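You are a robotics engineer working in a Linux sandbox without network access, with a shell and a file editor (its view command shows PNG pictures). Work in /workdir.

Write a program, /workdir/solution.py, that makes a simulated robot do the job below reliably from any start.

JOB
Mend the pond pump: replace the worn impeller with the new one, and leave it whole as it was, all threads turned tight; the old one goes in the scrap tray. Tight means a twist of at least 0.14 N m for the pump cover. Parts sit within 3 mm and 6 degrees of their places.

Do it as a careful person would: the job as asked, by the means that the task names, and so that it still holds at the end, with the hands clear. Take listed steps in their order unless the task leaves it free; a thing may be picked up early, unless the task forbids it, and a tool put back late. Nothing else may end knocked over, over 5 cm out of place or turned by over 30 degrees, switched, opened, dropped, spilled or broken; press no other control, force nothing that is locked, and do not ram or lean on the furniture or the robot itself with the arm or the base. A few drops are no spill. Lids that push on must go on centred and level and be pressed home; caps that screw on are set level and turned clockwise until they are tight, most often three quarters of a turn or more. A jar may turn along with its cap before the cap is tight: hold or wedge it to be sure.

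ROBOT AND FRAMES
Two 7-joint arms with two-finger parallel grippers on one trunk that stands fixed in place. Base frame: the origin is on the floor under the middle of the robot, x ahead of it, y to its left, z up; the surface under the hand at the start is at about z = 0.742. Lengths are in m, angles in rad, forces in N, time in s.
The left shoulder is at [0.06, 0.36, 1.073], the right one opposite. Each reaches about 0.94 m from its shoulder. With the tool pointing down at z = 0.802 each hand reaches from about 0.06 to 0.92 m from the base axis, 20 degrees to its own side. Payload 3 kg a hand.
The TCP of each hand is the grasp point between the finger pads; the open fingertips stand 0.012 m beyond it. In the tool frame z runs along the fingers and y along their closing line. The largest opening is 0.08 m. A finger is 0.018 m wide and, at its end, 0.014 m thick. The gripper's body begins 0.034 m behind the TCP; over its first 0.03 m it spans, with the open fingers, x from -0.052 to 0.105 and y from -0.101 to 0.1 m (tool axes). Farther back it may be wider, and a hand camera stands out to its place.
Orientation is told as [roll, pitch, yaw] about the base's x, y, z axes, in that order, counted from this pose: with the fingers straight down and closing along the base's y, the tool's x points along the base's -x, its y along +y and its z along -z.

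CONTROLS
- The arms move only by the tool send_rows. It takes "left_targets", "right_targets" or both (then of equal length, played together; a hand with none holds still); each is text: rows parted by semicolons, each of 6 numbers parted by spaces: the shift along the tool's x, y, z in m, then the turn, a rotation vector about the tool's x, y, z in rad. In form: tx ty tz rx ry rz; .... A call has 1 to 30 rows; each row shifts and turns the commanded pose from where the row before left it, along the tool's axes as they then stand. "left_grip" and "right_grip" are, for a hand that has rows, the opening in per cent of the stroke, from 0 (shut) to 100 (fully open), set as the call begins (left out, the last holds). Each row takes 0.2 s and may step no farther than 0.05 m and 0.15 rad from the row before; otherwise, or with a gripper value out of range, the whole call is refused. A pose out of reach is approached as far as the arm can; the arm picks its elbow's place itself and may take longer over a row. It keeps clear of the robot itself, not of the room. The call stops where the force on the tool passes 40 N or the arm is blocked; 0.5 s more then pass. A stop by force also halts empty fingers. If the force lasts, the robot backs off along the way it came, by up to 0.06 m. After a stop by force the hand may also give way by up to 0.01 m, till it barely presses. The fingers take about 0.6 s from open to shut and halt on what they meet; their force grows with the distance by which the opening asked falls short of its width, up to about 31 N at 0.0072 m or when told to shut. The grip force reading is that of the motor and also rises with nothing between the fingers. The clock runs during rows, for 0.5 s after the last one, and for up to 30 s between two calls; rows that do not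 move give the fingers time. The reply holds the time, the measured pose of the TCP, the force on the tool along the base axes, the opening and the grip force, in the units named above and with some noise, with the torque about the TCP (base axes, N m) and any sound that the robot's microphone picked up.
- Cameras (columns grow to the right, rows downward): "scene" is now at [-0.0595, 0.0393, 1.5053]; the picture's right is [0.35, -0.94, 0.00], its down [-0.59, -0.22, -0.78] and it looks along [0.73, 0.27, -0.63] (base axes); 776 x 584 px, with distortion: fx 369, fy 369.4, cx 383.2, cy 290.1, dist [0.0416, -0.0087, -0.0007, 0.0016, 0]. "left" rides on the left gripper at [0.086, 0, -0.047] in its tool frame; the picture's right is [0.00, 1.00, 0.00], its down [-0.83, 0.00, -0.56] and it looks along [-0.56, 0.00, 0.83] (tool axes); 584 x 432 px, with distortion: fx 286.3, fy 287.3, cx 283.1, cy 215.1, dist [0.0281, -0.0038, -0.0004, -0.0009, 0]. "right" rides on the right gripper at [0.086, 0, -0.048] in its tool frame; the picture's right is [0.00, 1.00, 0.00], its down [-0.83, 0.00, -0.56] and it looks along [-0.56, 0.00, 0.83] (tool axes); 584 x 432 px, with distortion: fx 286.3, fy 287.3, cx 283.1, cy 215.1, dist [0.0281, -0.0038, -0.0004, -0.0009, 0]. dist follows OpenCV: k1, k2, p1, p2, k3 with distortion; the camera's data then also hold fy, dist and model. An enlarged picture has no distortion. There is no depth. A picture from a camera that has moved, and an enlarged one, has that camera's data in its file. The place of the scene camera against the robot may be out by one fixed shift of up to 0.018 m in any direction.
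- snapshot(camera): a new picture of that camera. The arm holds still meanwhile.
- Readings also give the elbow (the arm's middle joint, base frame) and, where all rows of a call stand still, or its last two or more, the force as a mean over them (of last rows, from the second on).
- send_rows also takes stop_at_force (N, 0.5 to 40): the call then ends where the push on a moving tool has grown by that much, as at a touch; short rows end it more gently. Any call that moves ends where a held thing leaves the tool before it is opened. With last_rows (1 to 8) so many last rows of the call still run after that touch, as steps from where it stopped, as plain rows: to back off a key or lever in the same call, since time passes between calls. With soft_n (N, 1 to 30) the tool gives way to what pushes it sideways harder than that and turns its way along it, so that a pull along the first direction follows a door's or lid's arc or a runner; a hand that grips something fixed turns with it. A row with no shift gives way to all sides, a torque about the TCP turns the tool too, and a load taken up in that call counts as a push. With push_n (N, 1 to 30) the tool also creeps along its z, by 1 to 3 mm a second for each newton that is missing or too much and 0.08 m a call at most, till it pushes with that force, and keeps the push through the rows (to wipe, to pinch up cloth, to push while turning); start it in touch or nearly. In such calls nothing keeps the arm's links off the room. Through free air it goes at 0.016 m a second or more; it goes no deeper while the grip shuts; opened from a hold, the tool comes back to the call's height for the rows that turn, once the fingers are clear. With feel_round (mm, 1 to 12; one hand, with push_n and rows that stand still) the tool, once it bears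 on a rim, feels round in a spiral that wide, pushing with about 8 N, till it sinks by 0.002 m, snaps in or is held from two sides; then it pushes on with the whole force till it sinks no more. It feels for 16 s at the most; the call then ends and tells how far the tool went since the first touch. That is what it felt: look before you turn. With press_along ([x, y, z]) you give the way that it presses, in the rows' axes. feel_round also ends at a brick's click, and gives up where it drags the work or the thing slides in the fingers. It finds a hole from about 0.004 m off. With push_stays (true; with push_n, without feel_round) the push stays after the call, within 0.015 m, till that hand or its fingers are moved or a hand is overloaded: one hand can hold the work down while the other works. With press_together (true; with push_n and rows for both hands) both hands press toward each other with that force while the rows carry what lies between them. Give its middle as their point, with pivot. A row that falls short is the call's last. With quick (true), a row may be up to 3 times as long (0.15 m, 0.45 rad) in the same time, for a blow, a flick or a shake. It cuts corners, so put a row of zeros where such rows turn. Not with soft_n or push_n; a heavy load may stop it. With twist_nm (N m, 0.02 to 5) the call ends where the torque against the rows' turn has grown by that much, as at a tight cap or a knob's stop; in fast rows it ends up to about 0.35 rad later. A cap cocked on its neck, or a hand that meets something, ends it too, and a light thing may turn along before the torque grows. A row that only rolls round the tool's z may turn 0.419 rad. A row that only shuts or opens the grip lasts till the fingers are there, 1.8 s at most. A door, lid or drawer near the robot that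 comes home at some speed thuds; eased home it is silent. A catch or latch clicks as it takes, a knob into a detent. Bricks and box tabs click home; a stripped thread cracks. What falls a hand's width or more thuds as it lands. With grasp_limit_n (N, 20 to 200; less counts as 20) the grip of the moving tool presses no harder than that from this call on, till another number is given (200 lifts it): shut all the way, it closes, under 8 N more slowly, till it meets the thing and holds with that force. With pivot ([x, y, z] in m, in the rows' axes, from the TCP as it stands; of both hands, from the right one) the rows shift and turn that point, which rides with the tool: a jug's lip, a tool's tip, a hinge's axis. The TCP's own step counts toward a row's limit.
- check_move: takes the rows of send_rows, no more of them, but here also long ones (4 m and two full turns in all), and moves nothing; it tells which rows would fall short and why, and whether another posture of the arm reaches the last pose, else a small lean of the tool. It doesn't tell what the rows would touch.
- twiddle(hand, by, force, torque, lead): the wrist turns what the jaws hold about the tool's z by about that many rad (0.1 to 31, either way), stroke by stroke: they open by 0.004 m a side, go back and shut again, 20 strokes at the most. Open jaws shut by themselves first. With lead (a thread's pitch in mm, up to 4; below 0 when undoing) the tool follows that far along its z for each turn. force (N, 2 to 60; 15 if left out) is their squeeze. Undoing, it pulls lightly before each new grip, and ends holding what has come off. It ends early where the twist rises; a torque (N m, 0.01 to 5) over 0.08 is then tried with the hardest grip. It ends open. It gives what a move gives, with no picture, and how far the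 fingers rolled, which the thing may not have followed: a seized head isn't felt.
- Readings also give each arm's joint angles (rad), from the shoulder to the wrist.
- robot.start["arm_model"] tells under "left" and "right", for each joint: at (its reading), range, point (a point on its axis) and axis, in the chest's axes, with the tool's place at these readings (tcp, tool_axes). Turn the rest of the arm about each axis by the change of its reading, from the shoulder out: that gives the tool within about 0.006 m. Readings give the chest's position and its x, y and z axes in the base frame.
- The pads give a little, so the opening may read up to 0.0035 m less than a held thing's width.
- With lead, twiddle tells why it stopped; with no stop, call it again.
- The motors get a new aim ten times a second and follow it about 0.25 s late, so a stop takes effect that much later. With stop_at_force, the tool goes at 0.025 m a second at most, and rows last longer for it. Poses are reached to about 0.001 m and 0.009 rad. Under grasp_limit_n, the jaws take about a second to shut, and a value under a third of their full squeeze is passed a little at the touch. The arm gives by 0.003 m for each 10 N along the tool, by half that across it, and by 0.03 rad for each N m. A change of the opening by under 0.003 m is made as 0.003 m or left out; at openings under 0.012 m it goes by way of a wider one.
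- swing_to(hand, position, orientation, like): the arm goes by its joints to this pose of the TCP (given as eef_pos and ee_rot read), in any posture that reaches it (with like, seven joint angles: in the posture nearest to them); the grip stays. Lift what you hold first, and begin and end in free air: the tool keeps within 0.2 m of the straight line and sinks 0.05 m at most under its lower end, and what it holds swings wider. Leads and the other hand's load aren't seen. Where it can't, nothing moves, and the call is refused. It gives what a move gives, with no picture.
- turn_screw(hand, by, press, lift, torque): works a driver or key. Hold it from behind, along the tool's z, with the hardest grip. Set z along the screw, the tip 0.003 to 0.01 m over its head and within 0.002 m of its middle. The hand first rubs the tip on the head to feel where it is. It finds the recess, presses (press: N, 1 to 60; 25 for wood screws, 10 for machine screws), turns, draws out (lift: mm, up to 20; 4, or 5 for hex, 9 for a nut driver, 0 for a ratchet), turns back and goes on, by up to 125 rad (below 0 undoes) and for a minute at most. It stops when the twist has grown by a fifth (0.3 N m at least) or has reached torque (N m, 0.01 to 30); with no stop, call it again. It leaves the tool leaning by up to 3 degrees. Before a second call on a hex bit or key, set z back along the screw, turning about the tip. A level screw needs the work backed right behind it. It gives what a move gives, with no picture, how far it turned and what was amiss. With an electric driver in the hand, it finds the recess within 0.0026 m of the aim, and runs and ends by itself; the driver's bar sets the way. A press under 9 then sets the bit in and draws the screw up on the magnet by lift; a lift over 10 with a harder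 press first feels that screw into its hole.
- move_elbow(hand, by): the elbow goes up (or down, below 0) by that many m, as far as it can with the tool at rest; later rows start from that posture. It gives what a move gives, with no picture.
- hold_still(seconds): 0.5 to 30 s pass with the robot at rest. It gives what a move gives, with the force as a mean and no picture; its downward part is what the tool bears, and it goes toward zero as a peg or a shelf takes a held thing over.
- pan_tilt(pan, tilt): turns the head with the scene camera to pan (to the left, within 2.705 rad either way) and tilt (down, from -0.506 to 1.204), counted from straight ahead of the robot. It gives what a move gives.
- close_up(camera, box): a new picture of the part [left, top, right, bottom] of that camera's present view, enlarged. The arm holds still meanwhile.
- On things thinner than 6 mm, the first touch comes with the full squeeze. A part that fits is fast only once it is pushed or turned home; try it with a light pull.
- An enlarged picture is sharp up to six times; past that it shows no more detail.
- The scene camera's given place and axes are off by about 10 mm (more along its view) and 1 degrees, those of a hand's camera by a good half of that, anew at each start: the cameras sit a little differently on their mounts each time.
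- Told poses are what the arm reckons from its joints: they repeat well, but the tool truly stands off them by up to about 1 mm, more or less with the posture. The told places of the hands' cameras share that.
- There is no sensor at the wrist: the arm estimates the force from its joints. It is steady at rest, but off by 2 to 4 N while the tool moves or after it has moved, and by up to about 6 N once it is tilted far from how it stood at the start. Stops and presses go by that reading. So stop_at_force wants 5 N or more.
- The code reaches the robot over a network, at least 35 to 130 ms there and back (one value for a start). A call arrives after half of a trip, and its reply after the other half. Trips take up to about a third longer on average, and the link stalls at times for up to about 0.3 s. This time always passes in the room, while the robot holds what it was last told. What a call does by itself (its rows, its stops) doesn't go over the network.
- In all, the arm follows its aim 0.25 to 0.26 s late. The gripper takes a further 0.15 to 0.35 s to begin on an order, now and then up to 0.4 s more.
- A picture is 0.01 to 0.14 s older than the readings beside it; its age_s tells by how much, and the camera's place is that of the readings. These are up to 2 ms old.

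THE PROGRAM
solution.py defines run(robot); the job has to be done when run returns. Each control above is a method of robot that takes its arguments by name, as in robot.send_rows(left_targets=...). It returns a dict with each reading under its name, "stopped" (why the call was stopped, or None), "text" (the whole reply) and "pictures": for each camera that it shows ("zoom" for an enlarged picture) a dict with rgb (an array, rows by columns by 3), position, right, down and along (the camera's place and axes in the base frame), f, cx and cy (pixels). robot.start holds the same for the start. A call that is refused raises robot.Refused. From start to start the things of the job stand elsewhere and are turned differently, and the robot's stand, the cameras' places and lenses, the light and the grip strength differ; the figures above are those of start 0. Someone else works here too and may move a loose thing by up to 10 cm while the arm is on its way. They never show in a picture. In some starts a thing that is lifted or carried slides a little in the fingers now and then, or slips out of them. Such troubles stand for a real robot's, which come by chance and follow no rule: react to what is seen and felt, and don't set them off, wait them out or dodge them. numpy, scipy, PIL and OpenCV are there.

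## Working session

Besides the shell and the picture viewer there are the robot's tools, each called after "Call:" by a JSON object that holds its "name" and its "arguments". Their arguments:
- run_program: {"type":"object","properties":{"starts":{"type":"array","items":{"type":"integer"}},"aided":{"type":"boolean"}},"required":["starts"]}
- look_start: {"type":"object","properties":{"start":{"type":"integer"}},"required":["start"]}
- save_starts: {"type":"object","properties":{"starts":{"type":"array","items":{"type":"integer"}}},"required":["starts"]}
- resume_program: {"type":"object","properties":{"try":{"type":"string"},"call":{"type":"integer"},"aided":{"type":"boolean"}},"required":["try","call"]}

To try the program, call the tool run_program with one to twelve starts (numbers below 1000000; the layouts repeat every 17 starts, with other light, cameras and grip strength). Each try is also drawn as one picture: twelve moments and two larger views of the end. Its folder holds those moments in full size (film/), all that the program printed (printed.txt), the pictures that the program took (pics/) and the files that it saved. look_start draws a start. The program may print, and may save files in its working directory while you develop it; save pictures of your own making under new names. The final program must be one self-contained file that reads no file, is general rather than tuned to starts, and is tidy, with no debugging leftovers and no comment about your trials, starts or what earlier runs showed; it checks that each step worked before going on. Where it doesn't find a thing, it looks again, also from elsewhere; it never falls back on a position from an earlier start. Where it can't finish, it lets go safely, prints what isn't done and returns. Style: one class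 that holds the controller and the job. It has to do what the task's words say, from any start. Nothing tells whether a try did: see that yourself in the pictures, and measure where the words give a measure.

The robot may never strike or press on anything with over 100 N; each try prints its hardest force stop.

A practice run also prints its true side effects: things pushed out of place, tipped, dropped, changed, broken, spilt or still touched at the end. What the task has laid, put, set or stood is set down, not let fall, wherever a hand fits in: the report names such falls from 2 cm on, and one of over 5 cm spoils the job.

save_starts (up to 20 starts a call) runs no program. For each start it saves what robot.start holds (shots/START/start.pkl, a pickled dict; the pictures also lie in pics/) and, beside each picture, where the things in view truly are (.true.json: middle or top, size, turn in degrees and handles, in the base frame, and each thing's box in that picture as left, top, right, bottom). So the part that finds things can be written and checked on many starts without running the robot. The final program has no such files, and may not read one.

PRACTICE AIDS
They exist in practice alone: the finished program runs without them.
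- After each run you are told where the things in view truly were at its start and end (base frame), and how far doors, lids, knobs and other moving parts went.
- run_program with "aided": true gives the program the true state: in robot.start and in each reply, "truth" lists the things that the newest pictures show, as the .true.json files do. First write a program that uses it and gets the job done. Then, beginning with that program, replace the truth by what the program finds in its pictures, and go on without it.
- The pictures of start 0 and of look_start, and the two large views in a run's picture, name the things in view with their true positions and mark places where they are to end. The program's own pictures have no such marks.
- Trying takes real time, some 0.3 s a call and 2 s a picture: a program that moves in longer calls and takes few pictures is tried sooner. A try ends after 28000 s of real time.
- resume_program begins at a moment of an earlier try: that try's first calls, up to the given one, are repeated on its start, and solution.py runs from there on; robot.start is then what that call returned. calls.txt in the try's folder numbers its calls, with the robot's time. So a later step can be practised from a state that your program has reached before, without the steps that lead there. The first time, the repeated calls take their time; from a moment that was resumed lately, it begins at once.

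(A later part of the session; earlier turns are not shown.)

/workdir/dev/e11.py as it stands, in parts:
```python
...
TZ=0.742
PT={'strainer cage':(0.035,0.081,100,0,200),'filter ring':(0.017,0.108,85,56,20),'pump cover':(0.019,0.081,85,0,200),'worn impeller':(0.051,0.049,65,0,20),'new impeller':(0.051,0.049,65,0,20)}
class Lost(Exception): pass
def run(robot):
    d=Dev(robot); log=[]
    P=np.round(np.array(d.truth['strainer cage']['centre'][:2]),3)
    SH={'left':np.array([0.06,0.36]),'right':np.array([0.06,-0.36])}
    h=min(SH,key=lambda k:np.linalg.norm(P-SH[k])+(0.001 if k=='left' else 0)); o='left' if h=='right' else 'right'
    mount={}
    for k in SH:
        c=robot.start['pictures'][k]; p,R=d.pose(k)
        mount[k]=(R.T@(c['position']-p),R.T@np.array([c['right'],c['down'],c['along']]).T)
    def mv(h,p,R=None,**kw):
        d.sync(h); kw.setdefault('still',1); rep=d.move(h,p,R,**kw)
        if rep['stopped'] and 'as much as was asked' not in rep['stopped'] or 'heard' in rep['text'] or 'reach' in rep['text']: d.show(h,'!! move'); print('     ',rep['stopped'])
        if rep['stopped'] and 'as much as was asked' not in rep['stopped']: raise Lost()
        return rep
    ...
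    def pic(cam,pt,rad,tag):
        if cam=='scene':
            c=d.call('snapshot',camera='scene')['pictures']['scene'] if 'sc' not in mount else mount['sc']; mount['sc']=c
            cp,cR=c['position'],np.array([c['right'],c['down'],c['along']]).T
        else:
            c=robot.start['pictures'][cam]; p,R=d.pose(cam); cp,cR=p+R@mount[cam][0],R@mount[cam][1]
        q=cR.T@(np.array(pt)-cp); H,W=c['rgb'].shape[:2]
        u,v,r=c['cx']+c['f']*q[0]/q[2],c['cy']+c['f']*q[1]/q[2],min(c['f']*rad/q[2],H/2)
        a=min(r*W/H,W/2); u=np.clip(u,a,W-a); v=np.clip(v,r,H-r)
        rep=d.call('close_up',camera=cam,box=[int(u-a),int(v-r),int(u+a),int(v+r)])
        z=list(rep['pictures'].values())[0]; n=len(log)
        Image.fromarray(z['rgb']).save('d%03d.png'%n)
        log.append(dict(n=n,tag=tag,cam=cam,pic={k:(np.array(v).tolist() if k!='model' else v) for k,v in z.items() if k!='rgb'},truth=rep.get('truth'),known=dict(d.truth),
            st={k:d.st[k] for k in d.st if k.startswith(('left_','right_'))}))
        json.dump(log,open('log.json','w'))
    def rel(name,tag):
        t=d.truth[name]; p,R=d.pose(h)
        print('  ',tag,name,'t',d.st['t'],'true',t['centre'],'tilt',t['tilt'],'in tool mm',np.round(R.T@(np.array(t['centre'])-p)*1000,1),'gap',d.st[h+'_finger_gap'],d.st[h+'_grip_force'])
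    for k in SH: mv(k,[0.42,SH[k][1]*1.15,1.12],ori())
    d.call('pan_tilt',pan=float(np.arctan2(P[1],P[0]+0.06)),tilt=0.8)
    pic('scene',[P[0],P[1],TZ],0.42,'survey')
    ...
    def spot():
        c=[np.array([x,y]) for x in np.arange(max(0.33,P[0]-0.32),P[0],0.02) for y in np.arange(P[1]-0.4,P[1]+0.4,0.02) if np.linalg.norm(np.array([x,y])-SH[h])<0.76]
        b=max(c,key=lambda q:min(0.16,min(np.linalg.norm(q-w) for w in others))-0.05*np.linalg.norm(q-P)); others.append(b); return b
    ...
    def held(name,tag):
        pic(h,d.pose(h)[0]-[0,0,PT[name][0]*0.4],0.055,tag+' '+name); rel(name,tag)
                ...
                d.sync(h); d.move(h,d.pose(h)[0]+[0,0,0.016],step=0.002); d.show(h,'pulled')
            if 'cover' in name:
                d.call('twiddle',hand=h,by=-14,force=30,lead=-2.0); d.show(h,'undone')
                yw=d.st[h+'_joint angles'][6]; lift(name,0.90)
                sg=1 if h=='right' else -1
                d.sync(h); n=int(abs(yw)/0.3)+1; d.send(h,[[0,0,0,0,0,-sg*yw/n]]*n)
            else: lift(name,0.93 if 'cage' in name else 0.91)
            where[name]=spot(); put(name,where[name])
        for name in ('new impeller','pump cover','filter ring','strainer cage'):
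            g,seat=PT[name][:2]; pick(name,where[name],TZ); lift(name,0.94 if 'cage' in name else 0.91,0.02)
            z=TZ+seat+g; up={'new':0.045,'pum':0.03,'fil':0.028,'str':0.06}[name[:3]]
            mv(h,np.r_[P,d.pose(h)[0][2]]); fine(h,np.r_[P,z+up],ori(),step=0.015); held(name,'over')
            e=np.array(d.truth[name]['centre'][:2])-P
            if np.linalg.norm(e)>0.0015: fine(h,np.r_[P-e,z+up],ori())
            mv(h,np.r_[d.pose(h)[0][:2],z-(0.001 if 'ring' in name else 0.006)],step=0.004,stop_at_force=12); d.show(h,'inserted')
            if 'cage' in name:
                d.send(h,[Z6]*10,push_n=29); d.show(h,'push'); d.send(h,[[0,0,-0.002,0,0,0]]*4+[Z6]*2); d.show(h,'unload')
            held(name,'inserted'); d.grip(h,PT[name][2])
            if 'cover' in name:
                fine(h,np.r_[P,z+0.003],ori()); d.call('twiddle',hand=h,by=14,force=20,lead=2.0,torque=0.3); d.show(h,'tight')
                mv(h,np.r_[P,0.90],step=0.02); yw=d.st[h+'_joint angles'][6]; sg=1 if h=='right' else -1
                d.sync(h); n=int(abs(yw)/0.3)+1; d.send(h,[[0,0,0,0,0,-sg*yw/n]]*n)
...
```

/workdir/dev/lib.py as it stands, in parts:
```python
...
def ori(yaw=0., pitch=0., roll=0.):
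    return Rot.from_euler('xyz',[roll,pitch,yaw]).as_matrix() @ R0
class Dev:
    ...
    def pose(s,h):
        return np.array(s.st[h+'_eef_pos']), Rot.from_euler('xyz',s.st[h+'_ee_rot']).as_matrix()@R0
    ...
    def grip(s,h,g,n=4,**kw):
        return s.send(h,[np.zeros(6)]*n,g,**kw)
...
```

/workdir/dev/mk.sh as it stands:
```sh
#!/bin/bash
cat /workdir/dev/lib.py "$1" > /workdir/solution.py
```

Call:
{"name": "resume_program", "arguments": {"try": "015_start5", "call": 126, "aided": true}}

```text
start 5: the program ran to its end; ended at 230 s after 3 calls; force stops 1, the hardest at 40 N; side effects: pp cover is still touched; picture: runs/016_start5/film.png
truly, at the start (base frame, m): new impeller middle [0.538, -0.364, 0.769], turned 7.0 degrees; filter ring middle [0.67, -0.15, 0.862], turned -90.0 degrees; pump cover middle [0.67, -0.15, 0.847], turned -90.0 degrees; strainer cage middle [0.67, -0.15, 0.851], turned -90.0 degrees; scrap tray top [0.723, 0.023, 0.746], turned -67.0 degrees; scrap tray middle [0.723, 0.023, 0.757], turned -67.0 degrees; spares holder middle [0.585, -0.377, 0.76], turned -116.0 degrees; pond pump leaflet middle [0.977, -0.07, 0.875], turned -100.0 degrees
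truly, at the end (base frame, m): new impeller middle [0.67, -0.15, 0.818], turned 7.0 degrees; filter ring middle [0.55, 0.01, 0.754], turned -90.0 degrees; pump cover middle [0.39, -0.271, 0.766], turned -90.0 degrees; strainer cage middle [0.51, -0.15, 0.77], turned -90.0 degrees; worn impeller middle [0.39, -0.03, 0.769], turned -90.0 degrees; scrap tray top [0.723, 0.023, 0.746], turned -67.0 degrees; spares holder middle [0.585, -0.377, 0.76], turned -116.0 degrees; scrap tray middle [0.723, 0.023, 0.757], turned -67.0 degrees
start t 225.0 p [0.3894, -0.2706, 0.7607] e [0. 0. 0.] r [-0.004, -0.004, 0.003] F [-1.1, -1.0, -0.2] T [0.06, -0.25, -0.08] gap 0.068 0.1 stop  ['1.27 times; it has an f, cx and cy of its own']
grip t 226.2 p [0.3897, -0.2706, 0.7607] e [0. 0. 0.] r [-0.005, -0.004, 0.003] F [-1.2, -0.5, 0.3] T [0.1, -0.18, -0.11] gap 0.0572 0.1 stop stopped in row 1 (right hand): the force on the tool passed its limit  ['stops so far: 1, the hardest at 40 N']
t: 226.2
left_eef_pos: [0.4191, 0.4131, 1.1209]
left_ee_rot: [0.002, -0.002, 0.0]
left_ft_force: [0.2, 0.4, 0.9]
left_mean force: [-0.18, 0.34, 0.64]
left_torque: [-0.02, -0.05, -0.04]
left_finger_gap: 0.08
left_grip_force: 0.0
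left_joint angles: [0.147, -0.635, -0.248, 2.525, -0.155, 1.239, -0.003]
left_elbow: [-0.059, 0.3979, 1.3751]
right_eef_pos: [0.3897, -0.2706, 0.7607]
right_ee_rot: [-0.005, -0.004, 0.003]
right_ft_force: [-1.2, -0.5, 0.3]
right_mean force: [-1.49, -1.35, 1.63]
right_torque: [0.1, -0.18, -0.11]
right_finger_gap: 0.0572
right_grip_force: 0.1
right_joint angles: [0.199, 0.298, -0.014, 2.836, -0.335, 0.003, 0.517]
right_elbow: [0.2289, -0.3268, 1.351]
right joints allow a turn about the tool's z of: [2.618, -4.887]
chest position: [0.0001, 0.0001, 1.0731]
chest axes: [[1.0, 0.0, -0.0001], [0.0, 1.0, 0.0], [0.0001, 0.0, 1.0]]
head pan, tilt: [-0.201, 0.799]
stops so far: 1, the hardest at 40 N
stopped in row 1 (right hand): the force on the tool passed its limit at 40 N (the readings are from after the stop); the commanded pose is now the measured one
wait t 227.6 p [0.3897, -0.2706, 0.7606] e [ 0.   0.  -0.1] r [-0.005, -0.004, 0.003] F [-1.3, -0.4, 0.5] T [0.11, -0.22, -0.12] gap 0.0476 2.2 stop  ['stops so far: 1, the hardest at 40 N']
grip again t 229.5 p [0.3897, -0.2706, 0.7607] e [0. 0. 0.] r [-0.005, -0.004, 0.003] F [-1.2, -0.4, 0.6] T [0.11, -0.21, -0.12] gap 0.0472 35.3 stop  ['stops so far: 1, the hardest at 40 N']
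   TRUE pump cover [0.39, -0.271, 0.766] [0.048, 0.048, 0.047] -90.0 0 [0.742, 0.789]
```

```bash
cd /workdir; python3 - <<'EOF'
s=open('dev/e11.py').read()
s=s.replace("'filter ring':(0.017,0.108,85,56,20)","'filter ring':(0.017,0.108,85,50,20)")
s=s.replace("if np.linalg.norm(np.array([x,y])-SH[h])<0.76]","if 0.47<np.linalg.norm(np.array([x,y])-SH[h])<0.76]")
s=s.replace("        json.dump(log,open('log.json','w'))\n","""        json.dump(log,open('log.json','w'))
        for nm,t in d.truth.items():
            c=np.array(t['centre'])
            if nm in last and np.linalg.norm(c-last[nm])>0.004 and nm not in tag.split(' ',1)[-1]: print('** CHANGED',tag,nm,last[nm],c,'tilt',t['tilt'])
            last[nm]=c
""")
s=s.replace("d=Dev(robot); log=[]","d=Dev(robot); log=[]; last={}")
s=s.replace("""        print('  ',tag,name,'t',d.st['t'],'true',t['centre'],'tilt',t['tilt'],'in tool mm',np.round(R.T@(np.array(t['centre'])-p)*1000,1),'gap',d.st[h+'_finger_gap'],d.st[h+'_grip_force'])""",
"""        v=R.T@(np.array(t['centre'])-p)*1000
        if tag=='around': last['v']=v
        odd=tag!='seated' and (np.linalg.norm(v-last['v'])>2.2 or t['tilt']>2)
        print('**' if odd else '  ',tag,name,'t',d.st['t'],'true',t['centre'],'tilt',t['tilt'],'in tool mm',np.round(v,1),'gap',d.st[h+'_finger_gap'],d.st[h+'_grip_force'])""")
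s=s.replace("""            e=np.array(d.truth[name]['centre'][:2])-P
""","""            if 'ring' in name: d.grip(h,56); held(name,'relaxed')
            e=np.array(d.truth[name]['centre'][:2])-P
""")
s=s.replace("""        for name in ('new impeller','pump cover','filter ring','strainer cage'):
""","""        mv(h,np.r_[d.pose(h)[0][:2],0.97]); mv(h,[0.42,SH[h][1]*1.15,1.12],ori()); pic('scene',[P[0]-0.05,P[1],TZ],0.42,'middle')
        for name in ('new impeller','pump cover','filter ring','strainer cage'):
""")
open('dev/e11.py','w').write(s)
EOF
bash dev/mk.sh dev/e11.py
```

```text
(no output)
```

Call:
{"name": "run_program", "arguments": {"starts": [6,7,8,9,10,11,12,13,14,15,16,1], "aided": true}}

```text
start 6: the program ran to its end; ended at 103 s after 64 calls; force stops 0; side effects: none; picture: runs/017_start6/film.png
truly, at the start (base frame, m): new impeller middle [0.823, -0.146, 0.769], turned -33.0 degrees; filter ring middle [0.77, 0.0, 0.862], turned -90.0 degrees; pump cover middle [0.77, 0.0, 0.847], turned -90.0 degrees; strainer cage middle [0.77, 0.0, 0.851], turned -90.0 degrees; scrap tray top [0.84, 0.198, 0.746], turned -112.0 degrees; spares holder middle [0.622, -0.062, 0.76], turned -91.0 degrees; scrap tray middle [0.84, 0.198, 0.757], turned -112.0 degrees
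truly, at the end (base frame, m): new impeller middle [0.823, -0.146, 0.769], turned -33.0 degrees; filter ring middle [0.771, 0.001, 0.862], turned -90.0 degrees; pump cover middle [0.77, 0.0, 0.847], turned -90.0 degrees; strainer cage middle [0.631, 0.1, 0.77], turned -90.0 degrees; scrap tray top [0.84, 0.198, 0.746], turned -112.0 degrees
   around strainer cage t 63.2 true [0.77, 0.0, 0.851] tilt 0 in tool mm [ 0.  -0.   6.7] gap 0.0801 0.1
pulled t 67.7 p [0.7702, 0.0005, 0.8741] e [0.2 0.2 0.3] r [0.002, -0.002, 0.002] F [-0.9, 0.5, -0.3] T [0.02, -0.04, 0.05] gap 0.0559 30.5 stop  ['heard: pop']
   lifted strainer cage t 69.7 true [0.77, 0.0, 0.923] tilt 0 in tool mm [ 0.3 -0.3  6.9] gap 0.0561 31.1
   carried strainer cage t 73.7 true [0.63, 0.099, 0.79] tilt 0 in tool mm [ 0.3 -0.6  6.5] gap 0.0561 31.4
** CHANGED hover filter ring strainer cage [0.63  0.099 0.79 ] [0.631 0.1   0.77 ] tilt 0
   around filter ring t 87.0 true [0.77, 0.0, 0.862] tilt 0 in tool mm [0.4 0.1 4.2] gap 0.068 0.1
!! move t 92.2 p [0.7699, 0.0, 0.9107] e [0. 0. 0.] r [0.002, 0.002, 0.0] F [0.2, 1.7, -1.3] T [-0.06, 0.06, -0.02] gap 0.0365 0.0 stop stopped in row 6 (right hand): the held thing left the tool; the comma []
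      stopped in row 6 (right hand): the held thing left the tool; the commanded pose is now the measured one
LOST filter ring
at t 92.2 p [0.7699, 0.0, 0.9107] e [0. 0. 0.] r [0.002, 0.002, 0.0] F [0.2, 1.7, -1.3] T [-0.06, 0.06, -0.02] gap 0.0365 0.0 stop stopped in row 6 (right hand): the held thing left the tool; the comma []
after t 94.8 p [0.7699, 0.0002, 0.9107] e [0.  0.2 0. ] r [0.002, 0.002, 0.0] F [0.4, 1.8, -1.6] T [-0.06, 0.07, -0.01] gap 0.0396 0.1 stop  []
   TRUE filter ring [0.771, 0.001, 0.862] [0.047, 0.047, 0.024] -90.0 0 [0.85, 0.874]
   TRUE filter ring [0.771, 0.001, 0.862] [0.047, 0.047, 0.024] -90.0 0 [0.85, 0.874]

start 7: the program ran to its end; ended at 347 s after 185 calls; force stops 0; side effects: none; picture: runs/017_start7/film.png
truly, at the start (base frame, m): new impeller middle [0.606, -0.186, 0.769], turned 93.0 degrees; filter ring middle [0.67, -0.05, 0.862], turned -90.0 degrees; pump cover middle [0.67, -0.05, 0.847], turned -90.0 degrees; strainer cage middle [0.67, -0.05, 0.851], turned -90.0 degrees; scrap tray top [0.738, 0.141, 0.746], turned -71.0 degrees; spares holder middle [0.555, -0.188, 0.76], turned -92.0 degrees; scrap tray middle [0.738, 0.141, 0.757], turned -71.0 degrees
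truly, at the end (base frame, m): new impeller middle [0.67, -0.05, 0.818], turned 93.0 degrees; filter ring middle [0.67, -0.051, 0.862], turned -90.0 degrees; pump cover middle [0.67, -0.05, 0.847], turned 89.0 degrees; strainer cage middle [0.67, -0.05, 0.851], turned -90.0 degrees; worn impeller middle [0.41, 0.11, 0.769], turned -91.0 degrees; scrap tray top [0.738, 0.141, 0.746], turned -71.0 degrees
] gap 0.0469 30.9 stop stopped in row 10 (right hand): the force on the tool changed by as mu []
   inserted pump cover t 230.2 true [0.67, -0.05, 0.85] tilt 0 in tool mm [-0.4 -0.3 -4.1] gap 0.0469 30.9
tight t 285.4 p [0.6702, -0.0502, 0.8439] e [ 0.2 -0.2 -1.1] r [-0.002, -0.013, 0.796] F [-0.6, 0.5, 1.1] T [0.03, -0.03, -0.02] gap 0.0714 0.0 stop the twist at the wrist rose to the torque asked for ['fingers rolled: 9.425', 'strokes: 6']
   seated pump cover t 289.3 true [0.67, -0.05, 0.847] tilt 0 in tool mm [ 0.3 -0.5 73.1] gap 0.0714 0.1
   around filter ring t 296.4 true [0.571, 0.13, 0.754] tilt 0 in tool mm [0.1 0.  5.3] gap 0.0677 0.1
   lifted filter ring t 301.3 true [0.571, 0.129, 0.903] tilt 0 in tool mm [-0.2 -0.4  6.1] gap 0.0405 2.6
   over filter ring t 304.8 true [0.67, -0.05, 0.889] tilt 0 in tool mm [ 0.2 -0.2  5.9] gap 0.0405 1.8
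** relaxed filter ring t 306.6 true [0.67, -0.05, 0.862] tilt 0 in tool mm [ 0.2 -0.3 32.9] gap 0.0445 0.1
inserted t 309.2 p [0.6703, -0.0496, 0.8661] e [0.1 0.2 0.1] r [0.0, 0.0, 0.001] F [1.1, -0.7, 1.6] T [0.03, 0.08, 0.09] gap 0.0445 1.4 stop  []
   inserted filter ring t 309.2 true [0.67, -0.051, 0.862] tilt 0 in tool mm [ 0.3 -1.4  4.1] gap 0.0445 1.4
   seated filter ring t 312.5 true [0.67, -0.051, 0.862] tilt 0 in tool mm [-0.9 -1.2 58.3] gap 0.0677 0.1
   around strainer cage t 319.5 true [0.51, -0.03, 0.77] tilt 0 in tool mm [-0.1 -0.1  7.3] gap 0.0799 0.1
   lifted strainer cage t 324.0 true [0.509, -0.031, 0.933] tilt 0 in tool mm [ 0.3 -0.7  7.5] gap 0.0561 31.0
   over strainer cage t 327.2 true [0.669, -0.05, 0.91] tilt 0 in tool mm [ 0.7 -0.2  7.8] gap 0.0561 30.9
inserted t 331.5 p [0.6705, -0.0498, 0.8596] e [0. 0. 0.] r [0.002, -0.002, 0.004] F [0.1, 0.7, 2.0] T [-0.07, 0.11, -0.05] gap 0.0561 30.9 stop stopped in row 18 (right hand): the force on the tool changed by as mu []
push t 334.1 p [0.6704, -0.0498, 0.8582] e [0. 0. 0.] r [0.002, -0.01, 0.003] F [-13.1, -6.4, 29.8] T [-0.03, -0.13, -0.01] gap 0.0561 31.6 stop  ['heard: snap']
unload t 335.8 p [0.6704, -0.0498, 0.8582] e [ 0.1  0.  -8. ] r [0.002, -0.01, 0.003] F [-5.0, -2.6, 15.0] T [-0.06, 0.03, -0.02] gap 0.0561 30.7 stop  []
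   inserted strainer cage t 335.8 true [0.67, -0.05, 0.851] tilt 0 in tool mm [ 0.5 -0.2  7.2] gap 0.0561 30.7
   seated strainer cage t 340.2 true [0.67, -0.05, 0.851] tilt 0 in tool mm [ 0.9 -0.5 62.2] gap 0.0799 0.1
   TRUE strainer cage [0.67, -0.05, 0.851] [0.056, 0.056, 0.056] -90.0 0 [0.823, 0.879]

start 8: the program ran to its end; ended at 359 s after 194 calls; force stops 1, the hardest at 40 N; side effects: none; picture: runs/017_start8/film.png
truly, at the start (base frame, m): new impeller middle [0.686, -0.249, 0.769], turned 119.0 degrees; filter ring middle [0.77, -0.05, 0.862], turned -90.0 degrees; pump cover middle [0.77, -0.05, 0.847], turned -90.0 degrees; strainer cage middle [0.77, -0.05, 0.851], turned -90.0 degrees; scrap tray top [0.785, 0.122, 0.746], turned -110.0 degrees; spares holder middle [0.74, -0.266, 0.76], turned -70.0 degrees; scrap tray middle [0.785, 0.122, 0.757], turned -110.0 degrees
truly, at the end (base frame, m): filter ring middle [0.61, 0.11, 0.754], turned -90.0 degrees; pump cover middle [0.77, -0.05, 0.847], turned 88.0 degrees; strainer cage middle [0.77, -0.05, 0.851], turned -89.0 degrees; worn impeller middle [0.47, 0.029, 0.769], turned -90.0 degrees; scrap tray top [0.785, 0.122, 0.746], turned -110.0 degrees
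 in tool mm [  0.5   0.  156.3] gap 0.0466 0.1
** over filter ring t 312.4 true [0.61, 0.11, 0.754] tilt 0 in tool mm [160.2 160.6 140.6] gap 0.0466 0.0
** relaxed filter ring t 314.0 true [0.61, 0.11, 0.754] tilt 0 in tool mm [160.6 160.7 140. ] gap 0.0437 0.2
!! move t 315.6 p [0.8267, -0.109, 0.8944] e [0. 0. 0.] r [0.0, -0.003, 0.0] F [0.0, 1.8, 1.5] T [-0.09, -0.04, -0.07] gap 0.0437 0.0 stop  ['right hand out of reach, approached as far as the arm can: row 3 (row 3: the arm is stretched; short by 0.015 m and 0.0 rad)', 'stops so far: 1, the hardest at 40 N']
      None
!! move t 316.3 p [0.8279, -0.1116, 0.8946] e [0. 0. 0.] r [0.0, -0.002, 0.0] F [0.3, 0.8, 1.2] T [0.03, -0.1, 0.0] gap 0.0437 0.1 stop  ['right hand out of reach, approached as far as the arm can: row 1 (row 1: the arm is stretched; short by 0.026 m and 0.0 rad)', 'stops so far: 1, the hardest at 40 N']
      None
inserted t 318.7 p [0.8284, -0.1116, 0.8656] e [ 0.5  0.  -0.4] r [0.0, -0.003, 0.0] F [0.0, 1.7, 1.5] T [0.12, -0.2, -0.09] gap 0.0437 0.0 stop  ['stops so far: 1, the hardest at 40 N']
** inserted filter ring t 318.7 true [0.61, 0.11, 0.754] tilt 0 in tool mm [218.7 221.6 110.9] gap 0.0437 0.0
   seated filter ring t 322.6 true [0.61, 0.11, 0.754] tilt 0 in tool mm [160.4 159.6 166.1] gap 0.0676 0.0
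   around strainer cage t 330.6 true [0.61, -0.05, 0.77] tilt 0 in tool mm [ 1.1 -0.7  7.4] gap 0.0796 0.0
   lifted strainer cage t 335.2 true [0.609, -0.05, 0.933] tilt 0 in tool mm [ 0.8 -0.5  7.3] gap 0.0559 35.2
   over strainer cage t 339.4 true [0.769, -0.05, 0.91] tilt 0 in tool mm [0.9 0.1 7.4] gap 0.0559 34.9
inserted t 343.8 p [0.7705, -0.05, 0.8596] e [0.6 0.1 7.6] r [0.002, 0.0, 0.0] F [-0.6, -1.4, 9.9] T [0.15, 0.02, -0.07] gap 0.0559 35.1 stop  ['stops so far: 1, the hardest at 40 N']
push t 346.3 p [0.7707, -0.0498, 0.8586] e [0. 0. 0.] r [0.0, -0.004, 0.0] F [-10.9, -6.3, 29.9] T [0.02, 0.13, -0.1] gap 0.0559 34.4 stop  ['heard: snap', 'stops so far: 1, the hardest at 40 N']
unload t 348.1 p [0.7707, -0.0498, 0.8585] e [ 0.   0.  -8.1] r [0.0, -0.007, 0.0] F [-6.4, -4.3, 17.1] T [0.09, -0.05, -0.07] gap 0.0559 34.9 stop  ['stops so far: 1, the hardest at 40 N']
   inserted strainer cage t 348.1 true [0.77, -0.05, 0.851] tilt 0 in tool mm [ 0.8 -0.2  7.5] gap 0.0559 34.9
   seated strainer cage t 352.4 true [0.77, -0.05, 0.851] tilt 0 in tool mm [-0.6  0.1 59.2] gap 0.08 0.0
   TRUE strainer cage [0.77, -0.05, 0.851] [0.056, 0.056, 0.056] -89.0 0 [0.823, 0.879]

start 9: the program ran to its end; ended at 355 s after 191 calls; force stops 0; side effects: none; picture: runs/017_start9/film.png
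truly, at the start (base frame, m): new impeller middle [0.653, -0.225, 0.769], turned 82.0 degrees; filter ring middle [0.77, -0.05, 0.862], turned -90.0 degrees; pump cover middle [0.77, -0.05, 0.847], turned -90.0 degrees; strainer cage middle [0.77, -0.05, 0.851], turned -90.0 degrees; scrap tray top [0.666, 0.2, 0.746], turned -112.0 degrees; scrap tray middle [0.666, 0.2, 0.757], turned -112.0 degrees; spares holder middle [0.851, -0.285, 0.76], turned -113.0 degrees
truly, at the end (base frame, m): new impeller middle [0.77, -0.05, 0.818], turned 81.0 degrees; filter ring middle [0.77, -0.049, 0.862], turned -87.0 degrees; pump cover middle [0.77, -0.05, 0.847], turned 89.0 degrees; strainer cage middle [0.77, -0.05, 0.851], turned -90.0 degrees; worn impeller middle [0.73, -0.391, 0.769], turned -90.0 degrees; scrap tray top [0.666, 0.2, 0.746], turned -112.0 degrees
he force on the tool changed by as mu []
   inserted pump cover t 236.7 true [0.77, -0.05, 0.85] tilt 0 in tool mm [ 0.4 -0.1 -5. ] gap 0.0468 38.8
tight t 290.8 p [0.77, -0.0498, 0.8415] e [ 0.   0.2 -3.5] r [-0.002, -0.005, 0.814] F [1.9, 2.5, 0.7] T [-0.14, 0.16, 0.04] gap 0.0712 0.1 stop the twist at the wrist rose to the torque asked for ['fingers rolled: 9.093', 'strokes: 5']
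   seated pump cover t 294.7 true [0.77, -0.05, 0.847] tilt 0 in tool mm [-0.2 -0.  73. ] gap 0.0712 0.0
   around filter ring t 302.1 true [0.531, 0.09, 0.754] tilt 0 in tool mm [0.1 0.2 4.6] gap 0.068 0.0
   lifted filter ring t 307.3 true [0.531, 0.089, 0.905] tilt 0 in tool mm [0.3 0.3 5. ] gap 0.0401 2.3
   over filter ring t 312.0 true [0.769, -0.05, 0.889] tilt 0 in tool mm [0.7 0.1 5.5] gap 0.0401 2.3
** relaxed filter ring t 313.8 true [0.77, -0.05, 0.862] tilt 0 in tool mm [-0.2  0.4 32.7] gap 0.0451 0.1
inserted t 315.9 p [0.7709, -0.05, 0.8823] e [0. 0. 0.] r [-0.002, 0.0, 0.003] F [2.0, 2.8, 2.0] T [-0.18, 0.19, -0.09] gap 0.0418 25.2 stop stopped in row 6 (right hand): the force on the tool changed by as muc []
** inserted filter ring t 315.9 true [0.77, -0.049, 0.862] tilt 0 in tool mm [ 0.9  1.  20.3] gap 0.0418 25.2
   seated filter ring t 319.1 true [0.77, -0.049, 0.862] tilt 0 in tool mm [-0.1  1.2 57.9] gap 0.0678 0.1
   around strainer cage t 326.6 true [0.611, -0.05, 0.77] tilt 0 in tool mm [0.8 0.1 7.5] gap 0.0798 0.1
   lifted strainer cage t 331.4 true [0.611, -0.051, 0.932] tilt 0 in tool mm [ 0.1 -0.4  7.7] gap 0.0561 38.3
   over strainer cage t 335.5 true [0.77, -0.05, 0.911] tilt 0 in tool mm [0.  0.1 7.2] gap 0.0561 38.5
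inserted t 340.0 p [0.7704, -0.0499, 0.8598] e [0. 0. 0.] r [0.005, -0.004, -0.004] F [0.1, 1.4, 2.1] T [-0.07, -0.02, -0.01] gap 0.0561 38.8 stop stopped in row 18 (right hand): the force on the tool changed by as mu []
push t 342.6 p [0.7706, -0.0499, 0.8584] e [0. 0. 0.] r [0.002, -0.009, -0.004] F [-11.9, -3.7, 28.7] T [-0.33, 0.16, 0.02] gap 0.0561 39.2 stop  ['heard: snap']
unload t 344.4 p [0.7706, -0.0499, 0.8584] e [ 0.1  0.  -8. ] r [0.002, -0.01, -0.004] F [-3.2, -0.5, 13.9] T [-0.11, 0.07, 0.05] gap 0.0561 38.7 stop  []
   inserted strainer cage t 344.4 true [0.77, -0.05, 0.851] tilt 0 in tool mm [ 0.7 -0.1  7.4] gap 0.0561 38.7
   seated strainer cage t 348.1 true [0.77, -0.05, 0.851] tilt 0 in tool mm [ 0.2 -0.2 61. ] gap 0.08 0.0
   TRUE strainer cage [0.77, -0.05, 0.851] [0.056, 0.056, 0.056] -90.0 0 [0.823, 0.879]

start 10: the program ran to its end; ended at 357 s after 191 calls; force stops 0; side effects: none; picture: runs/017_start10/film.png
truly, at the start (base frame, m): new impeller middle [0.58, -0.33, 0.769], turned 155.0 degrees; filter ring middle [0.67, -0.1, 0.862], turned -90.0 degrees; pump cover middle [0.67, -0.1, 0.847], turned -90.0 degrees; strainer cage middle [0.67, -0.1, 0.851], turned -90.0 degrees; scrap tray top [0.64, 0.161, 0.746], turned -91.0 degrees; scrap tray middle [0.64, 0.161, 0.757], turned -91.0 degrees; spares holder middle [0.771, -0.324, 0.76], turned -93.0 degrees
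truly, at the end (base frame, m): filter ring middle [0.67, -0.1, 0.862], turned -92.0 degrees; pump cover middle [0.67, -0.1, 0.847], turned 90.0 degrees; strainer cage middle [0.67, -0.1, 0.851], turned -92.0 degrees; worn impeller middle [0.491, 0.22, 0.769], turned -90.0 degrees; scrap tray top [0.64, 0.161, 0.746], turned -91.0 degrees
n the tool changed by as mu []
   inserted pump cover t 237.0 true [0.67, -0.1, 0.85] tilt 0 in tool mm [-0.2 -1.1 -4.4] gap 0.047 27.3
tight t 291.6 p [0.6696, -0.0988, 0.8421] e [-0.4  1.2 -2.9] r [0.002, -0.012, 0.857] F [-0.2, 1.1, -0.2] T [-0.39, -0.16, 0.09] gap 0.072 0.0 stop the twist at the wrist rose to the torque asked for ['fingers rolled: 9.425', 'strokes: 6']
   seated pump cover t 295.5 true [0.67, -0.1, 0.847] tilt 0 in tool mm [-0.6 -0.4 73.3] gap 0.072 0.0
   around filter ring t 304.3 true [0.511, 0.059, 0.754] tilt 0 in tool mm [-0.6 -0.6  5. ] gap 0.068 0.1
   lifted filter ring t 309.9 true [0.512, 0.059, 0.906] tilt 0 in tool mm [-1.3 -0.1  5. ] gap 0.0408 1.5
   over filter ring t 313.7 true [0.671, -0.101, 0.89] tilt 0 in tool mm [-1.  -0.7  5.3] gap 0.0408 2.1
** relaxed filter ring t 315.5 true [0.67, -0.1, 0.862] tilt 0 in tool mm [-0.1  0.2 33.4] gap 0.0447 0.1
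inserted t 317.7 p [0.6708, -0.0991, 0.8823] e [0. 0. 0.] r [0.003, -0.002, -0.003] F [-0.1, 0.9, 2.3] T [0.01, 0.01, 0.06] gap 0.0447 0.0 stop stopped in row 7 (right hand): the force on the tool changed by as muc []
** inserted filter ring t 317.7 true [0.67, -0.099, 0.86] tilt 0 in tool mm [ 0.8  0.  22.3] gap 0.0447 0.0
   seated filter ring t 320.9 true [0.67, -0.1, 0.862] tilt 0 in tool mm [-0.3 -0.1 57.9] gap 0.0678 0.1
   around strainer cage t 329.1 true [0.51, -0.1, 0.77] tilt 0 in tool mm [-0.3 -0.9  6.5] gap 0.0798 0.0
   lifted strainer cage t 333.7 true [0.511, -0.101, 0.934] tilt 0 in tool mm [-1.2 -0.8  6.6] gap 0.056 29.2
   over strainer cage t 336.9 true [0.671, -0.101, 0.911] tilt 0 in tool mm [-1.3 -0.7  7. ] gap 0.056 28.6
inserted t 341.5 p [0.6704, -0.0993, 0.8595] e [0. 0. 0.] r [-0.002, -0.012, -0.004] F [-2.8, 1.0, 0.5] T [-0.35, -0.48, 0.18] gap 0.056 29.4 stop stopped in row 18 (right hand): the force on the tool changed by as mu []
push t 344.1 p [0.6697, -0.0988, 0.8576] e [0. 0. 0.] r [-0.003, -0.021, -0.003] F [-14.3, -3.0, 26.6] T [-0.45, -0.29, 0.18] gap 0.056 28.7 stop  ['heard: snap']
unload t 345.9 p [0.6697, -0.0988, 0.8576] e [ 0.2 -0.  -8. ] r [-0.002, -0.017, -0.003] F [-8.4, -0.6, 12.6] T [-0.39, -0.35, 0.08] gap 0.056 29.0 stop  []
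   inserted strainer cage t 345.9 true [0.67, -0.1, 0.851] tilt 0 in tool mm [-0.2 -1.2  6.6] gap 0.056 29.0
   seated strainer cage t 350.3 true [0.67, -0.1, 0.851] tilt 0 in tool mm [ 1.6  1.  61.8] gap 0.08 0.1
   TRUE strainer cage [0.67, -0.1, 0.851] [0.056, 0.056, 0.056] -92.0 0 [0.823, 0.879]

start 11: the program ran to its end; ended at 376 s after 191 calls; force stops 0; side effects: none; picture: runs/017_start11/film.png
truly, at the start (base frame, m): new impeller middle [0.685, -0.117, 0.769], turned -46.0 degrees; filter ring middle [0.62, 0.0, 0.862], turned -90.0 degrees; pump cover middle [0.62, 0.0, 0.847], turned -90.0 degrees; strainer cage middle [0.62, 0.0, 0.851], turned -90.0 degrees; scrap tray top [0.685, 0.16, 0.746], turned -86.0 degrees; scrap tray middle [0.685, 0.16, 0.757], turned -86.0 degrees; spares holder middle [0.538, -0.123, 0.76], turned -79.0 degrees
truly, at the end (base frame, m): new impeller middle [0.62, 0.001, 0.818], turned -46.0 degrees; filter ring middle [0.62, 0.001, 0.862], turned -97.0 degrees; pump cover middle [0.62, 0.0, 0.847], turned 83.0 degrees; strainer cage middle [0.62, 0.0, 0.851], turned -89.0 degrees; worn impeller middle [0.37, 0.201, 0.769], turned -90.0 degrees; scrap tray top [0.685, 0.16, 0.746], turned -86.0 degrees
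ped in row 9 (right hand): the force on the tool changed by as muc []
   inserted pump cover t 247.8 true [0.62, 0.0, 0.85] tilt 0 in tool mm [ 0.1  0.6 -4.1] gap 0.0466 35.6
tight t 306.1 p [0.6211, 0.0001, 0.8418] e [ 1.1  0.1 -3.2] r [-0.01, 0.005, 0.791] F [1.4, 2.1, 0.2] T [-0.13, -0.05, 0.06] gap 0.071 0.0 stop the twist at the wrist rose to the torque asked for ['fingers rolled: 9.442', 'strokes: 6']
   seated pump cover t 310.4 true [0.62, 0.0, 0.847] tilt 0 in tool mm [ 0.2  0.4 73.1] gap 0.071 0.1
   around filter ring t 319.7 true [0.53, 0.22, 0.754] tilt 0 in tool mm [ 0.  -0.   5.6] gap 0.068 0.1
   lifted filter ring t 325.1 true [0.53, 0.22, 0.904] tilt 0 in tool mm [ 0.2 -0.   6.3] gap 0.04 3.1
   over filter ring t 330.1 true [0.62, 0.001, 0.89] tilt 0 in tool mm [0.4 0.7 5.6] gap 0.04 2.9
** relaxed filter ring t 332.2 true [0.619, 0.0, 0.862] tilt 0 in tool mm [ 1.3 -0.3 32.7] gap 0.0452 0.1
inserted t 334.3 p [0.6205, -0.0001, 0.8852] e [0. 0. 0.] r [-0.003, 0.003, 0.002] F [0.3, 1.5, 0.8] T [-0.01, -0.01, -0.09] gap 0.0418 23.2 stop stopped in row 5 (right hand): the force on the tool changed by as muc []
** inserted filter ring t 334.3 true [0.62, 0.002, 0.862] tilt 0 in tool mm [ 0.4  2.2 23.2] gap 0.0418 23.2
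   seated filter ring t 337.5 true [0.62, 0.001, 0.862] tilt 0 in tool mm [-0.6  0.7 58. ] gap 0.068 0.0
   around strainer cage t 346.3 true [0.47, 0.06, 0.77] tilt 0 in tool mm [0.4 0.4 6.4] gap 0.08 0.1
   lifted strainer cage t 351.2 true [0.47, 0.061, 0.934] tilt 0 in tool mm [0.1 0.8 6.8] gap 0.056 35.4
   over strainer cage t 355.8 true [0.621, 0.001, 0.911] tilt 1 in tool mm [-0.5  0.5  6.7] gap 0.056 35.4
inserted t 360.4 p [0.6208, 0.0001, 0.8587] e [0. 0. 0.] r [-0.005, -0.005, 0.007] F [0.4, 0.1, 2.9] T [-0.06, -0.08, 0.01] gap 0.056 35.2 stop stopped in row 18 (right hand): the force on the tool changed by as mu []
push t 363.1 p [0.6201, -0.0005, 0.8573] e [0. 0. 0.] r [-0.003, -0.012, 0.005] F [-13.7, -10.5, 29.7] T [-0.38, 0.13, 0.01] gap 0.056 35.0 stop  ['heard: snap']
unload t 364.9 p [0.6201, -0.0005, 0.8572] e [ 0.1 -0.  -8.1] r [-0.003, -0.007, 0.005] F [-8.5, -5.6, 14.8] T [0.17, -0.4, 0.06] gap 0.056 34.4 stop  []
   inserted strainer cage t 364.9 true [0.62, 0.0, 0.851] tilt 0 in tool mm [0.1 0.5 6.2] gap 0.056 34.4
   seated strainer cage t 369.6 true [0.62, 0.0, 0.851] tilt 0 in tool mm [ 1.1 -0.8 63.3] gap 0.08 0.1
   TRUE strainer cage [0.62, 0.0, 0.851] [0.056, 0.056, 0.056] -89.0 0 [0.823, 0.879]

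start 12: the program ran to its end; ended at 344 s after 181 calls; force stops 0; side effects: none; picture: runs/017_start12/film.png
truly, at the start (base frame, m): new impeller middle [0.758, -0.1, 0.769], turned -11.0 degrees; filter ring middle [0.72, 0.0, 0.862], turned -90.0 degrees; pump cover middle [0.72, 0.0, 0.847], turned -90.0 degrees; strainer cage middle [0.72, 0.0, 0.851], turned -90.0 degrees; scrap tray top [0.621, 0.192, 0.746], turned -53.0 degrees; spares holder middle [0.572, -0.072, 0.76], turned -118.0 degrees; scrap tray middle [0.621, 0.192, 0.757], turned -53.0 degrees
truly, at the end (base frame, m): new impeller middle [0.72, 0.0, 0.818], turned -11.0 degrees; filter ring middle [0.72, 0.0, 0.862], turned -75.0 degrees; pump cover middle [0.72, 0.0, 0.847], turned 89.0 degrees; strainer cage middle [0.493, -0.055, 0.77], turned 80.0 degrees; worn impeller middle [0.7, -0.379, 0.769], turned -90.0 degrees; scrap tray top [0.621, 0.192, 0.746], turned -53.0 degrees
 tool mm [ 0.2 -0.4 -5.1] gap 0.0469 32.4
inserted t 238.1 p [0.7203, -0.0002, 0.8452] e [0. 0. 0.] r [0.0, 0.0, 0.002] F [0.4, 0.0, 2.8] T [0.05, 0.03, 0.06] gap 0.0469 33.0 stop stopped in row 10 (right hand): the force on the tool changed by as mu []
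   inserted pump cover t 238.1 true [0.72, 0.0, 0.85] tilt 0 in tool mm [ 0.3  0.2 -4.8] gap 0.0469 33.0
tight t 292.6 p [0.7199, -0.0003, 0.8422] e [-0.1 -0.3 -2.8] r [-0.002, 0.005, 0.824] F [-0.6, 0.9, 0.8] T [-0.02, 0.05, -0.06] gap 0.0711 0.0 stop the twist at the wrist rose to the torque asked for ['fingers rolled: 9.093', 'strokes: 5']
   seated pump cover t 296.6 true [0.72, 0.0, 0.847] tilt 0 in tool mm [ 0.3 -0.1 73.7] gap 0.0711 0.0
   around filter ring t 304.8 true [0.64, -0.22, 0.754] tilt 0 in tool mm [-0.1  0.2  4.7] gap 0.0681 0.3
** lifted filter ring t 309.2 true [0.639, -0.221, 0.903] tilt 0 in tool mm [0.4 0.2 7. ] gap 0.0399 7.1
** over filter ring t 313.6 true [0.72, 0.0, 0.886] tilt 1 in tool mm [ 0.5 -0.4  8.9] gap 0.0391 5.3
** relaxed filter ring t 315.6 true [0.72, 0.0, 0.862] tilt 0 in tool mm [ 0.6 -0.5 32.8] gap 0.0445 0.1
inserted t 318.2 p [0.72, 0.0, 0.8664] e [-0.4 -0.3  0.4] r [0.005, -0.003, -0.002] F [-1.7, -0.2, 2.8] T [-0.11, -0.14, 0.08] gap 0.0447 0.1 stop  []
   inserted filter ring t 318.2 true [0.72, 0.0, 0.862] tilt 0 in tool mm [ 0.  -0.   4.4] gap 0.0447 0.1
   seated filter ring t 321.6 true [0.72, 0.0, 0.862] tilt 0 in tool mm [ 0.5  0.2 58. ] gap 0.0677 0.0
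   around strainer cage t 330.1 true [0.5, 0.08, 0.77] tilt 0 in tool mm [ 0.4 -0.2  7.6] gap 0.0797 0.1
!! move t 334.5 p [0.5013, 0.0795, 0.9403] e [0. 0. 0.] r [0.007, 0.002, -0.004] F [-0.7, 1.7, 0.9] T [-0.09, 0.11, -0.12] gap 0.046 0.0 stop stopped in row 10 (right hand): the held thing left the tool; the comm ['heard: thud']
      stopped in row 10 (right hand): the held thing left the tool; the commanded pose is now the measured one
LOST strainer cage
at t 334.5 p [0.5013, 0.0795, 0.9403] e [0. 0. 0.] r [0.007, 0.002, -0.004] F [-0.7, 1.7, 0.9] T [-0.09, 0.11, -0.12] gap 0.046 0.0 stop stopped in row 10 (right hand): the held thing left the tool; the comm ['heard: thud']
after t 337.1 p [0.5012, 0.0797, 0.9406] e [-0.1  0.2  0.3] r [0.007, -0.002, -0.003] F [-1.4, 1.5, -0.4] T [-0.08, 0.02, -0.13] gap 0.0 24.0 stop  []
   TRUE strainer cage [0.493, -0.055, 0.77] [0.056, 0.056, 0.056] 80.0 180 [0.742, 0.798]
   TRUE strainer cage [0.493, -0.055, 0.77] [0.056, 0.056, 0.056] 80.0 180 [0.742, 0.798]

start 13: the program ran to its end; ended at 197 s after 101 calls; force stops 0; side effects: none; picture: runs/017_start13/film.png
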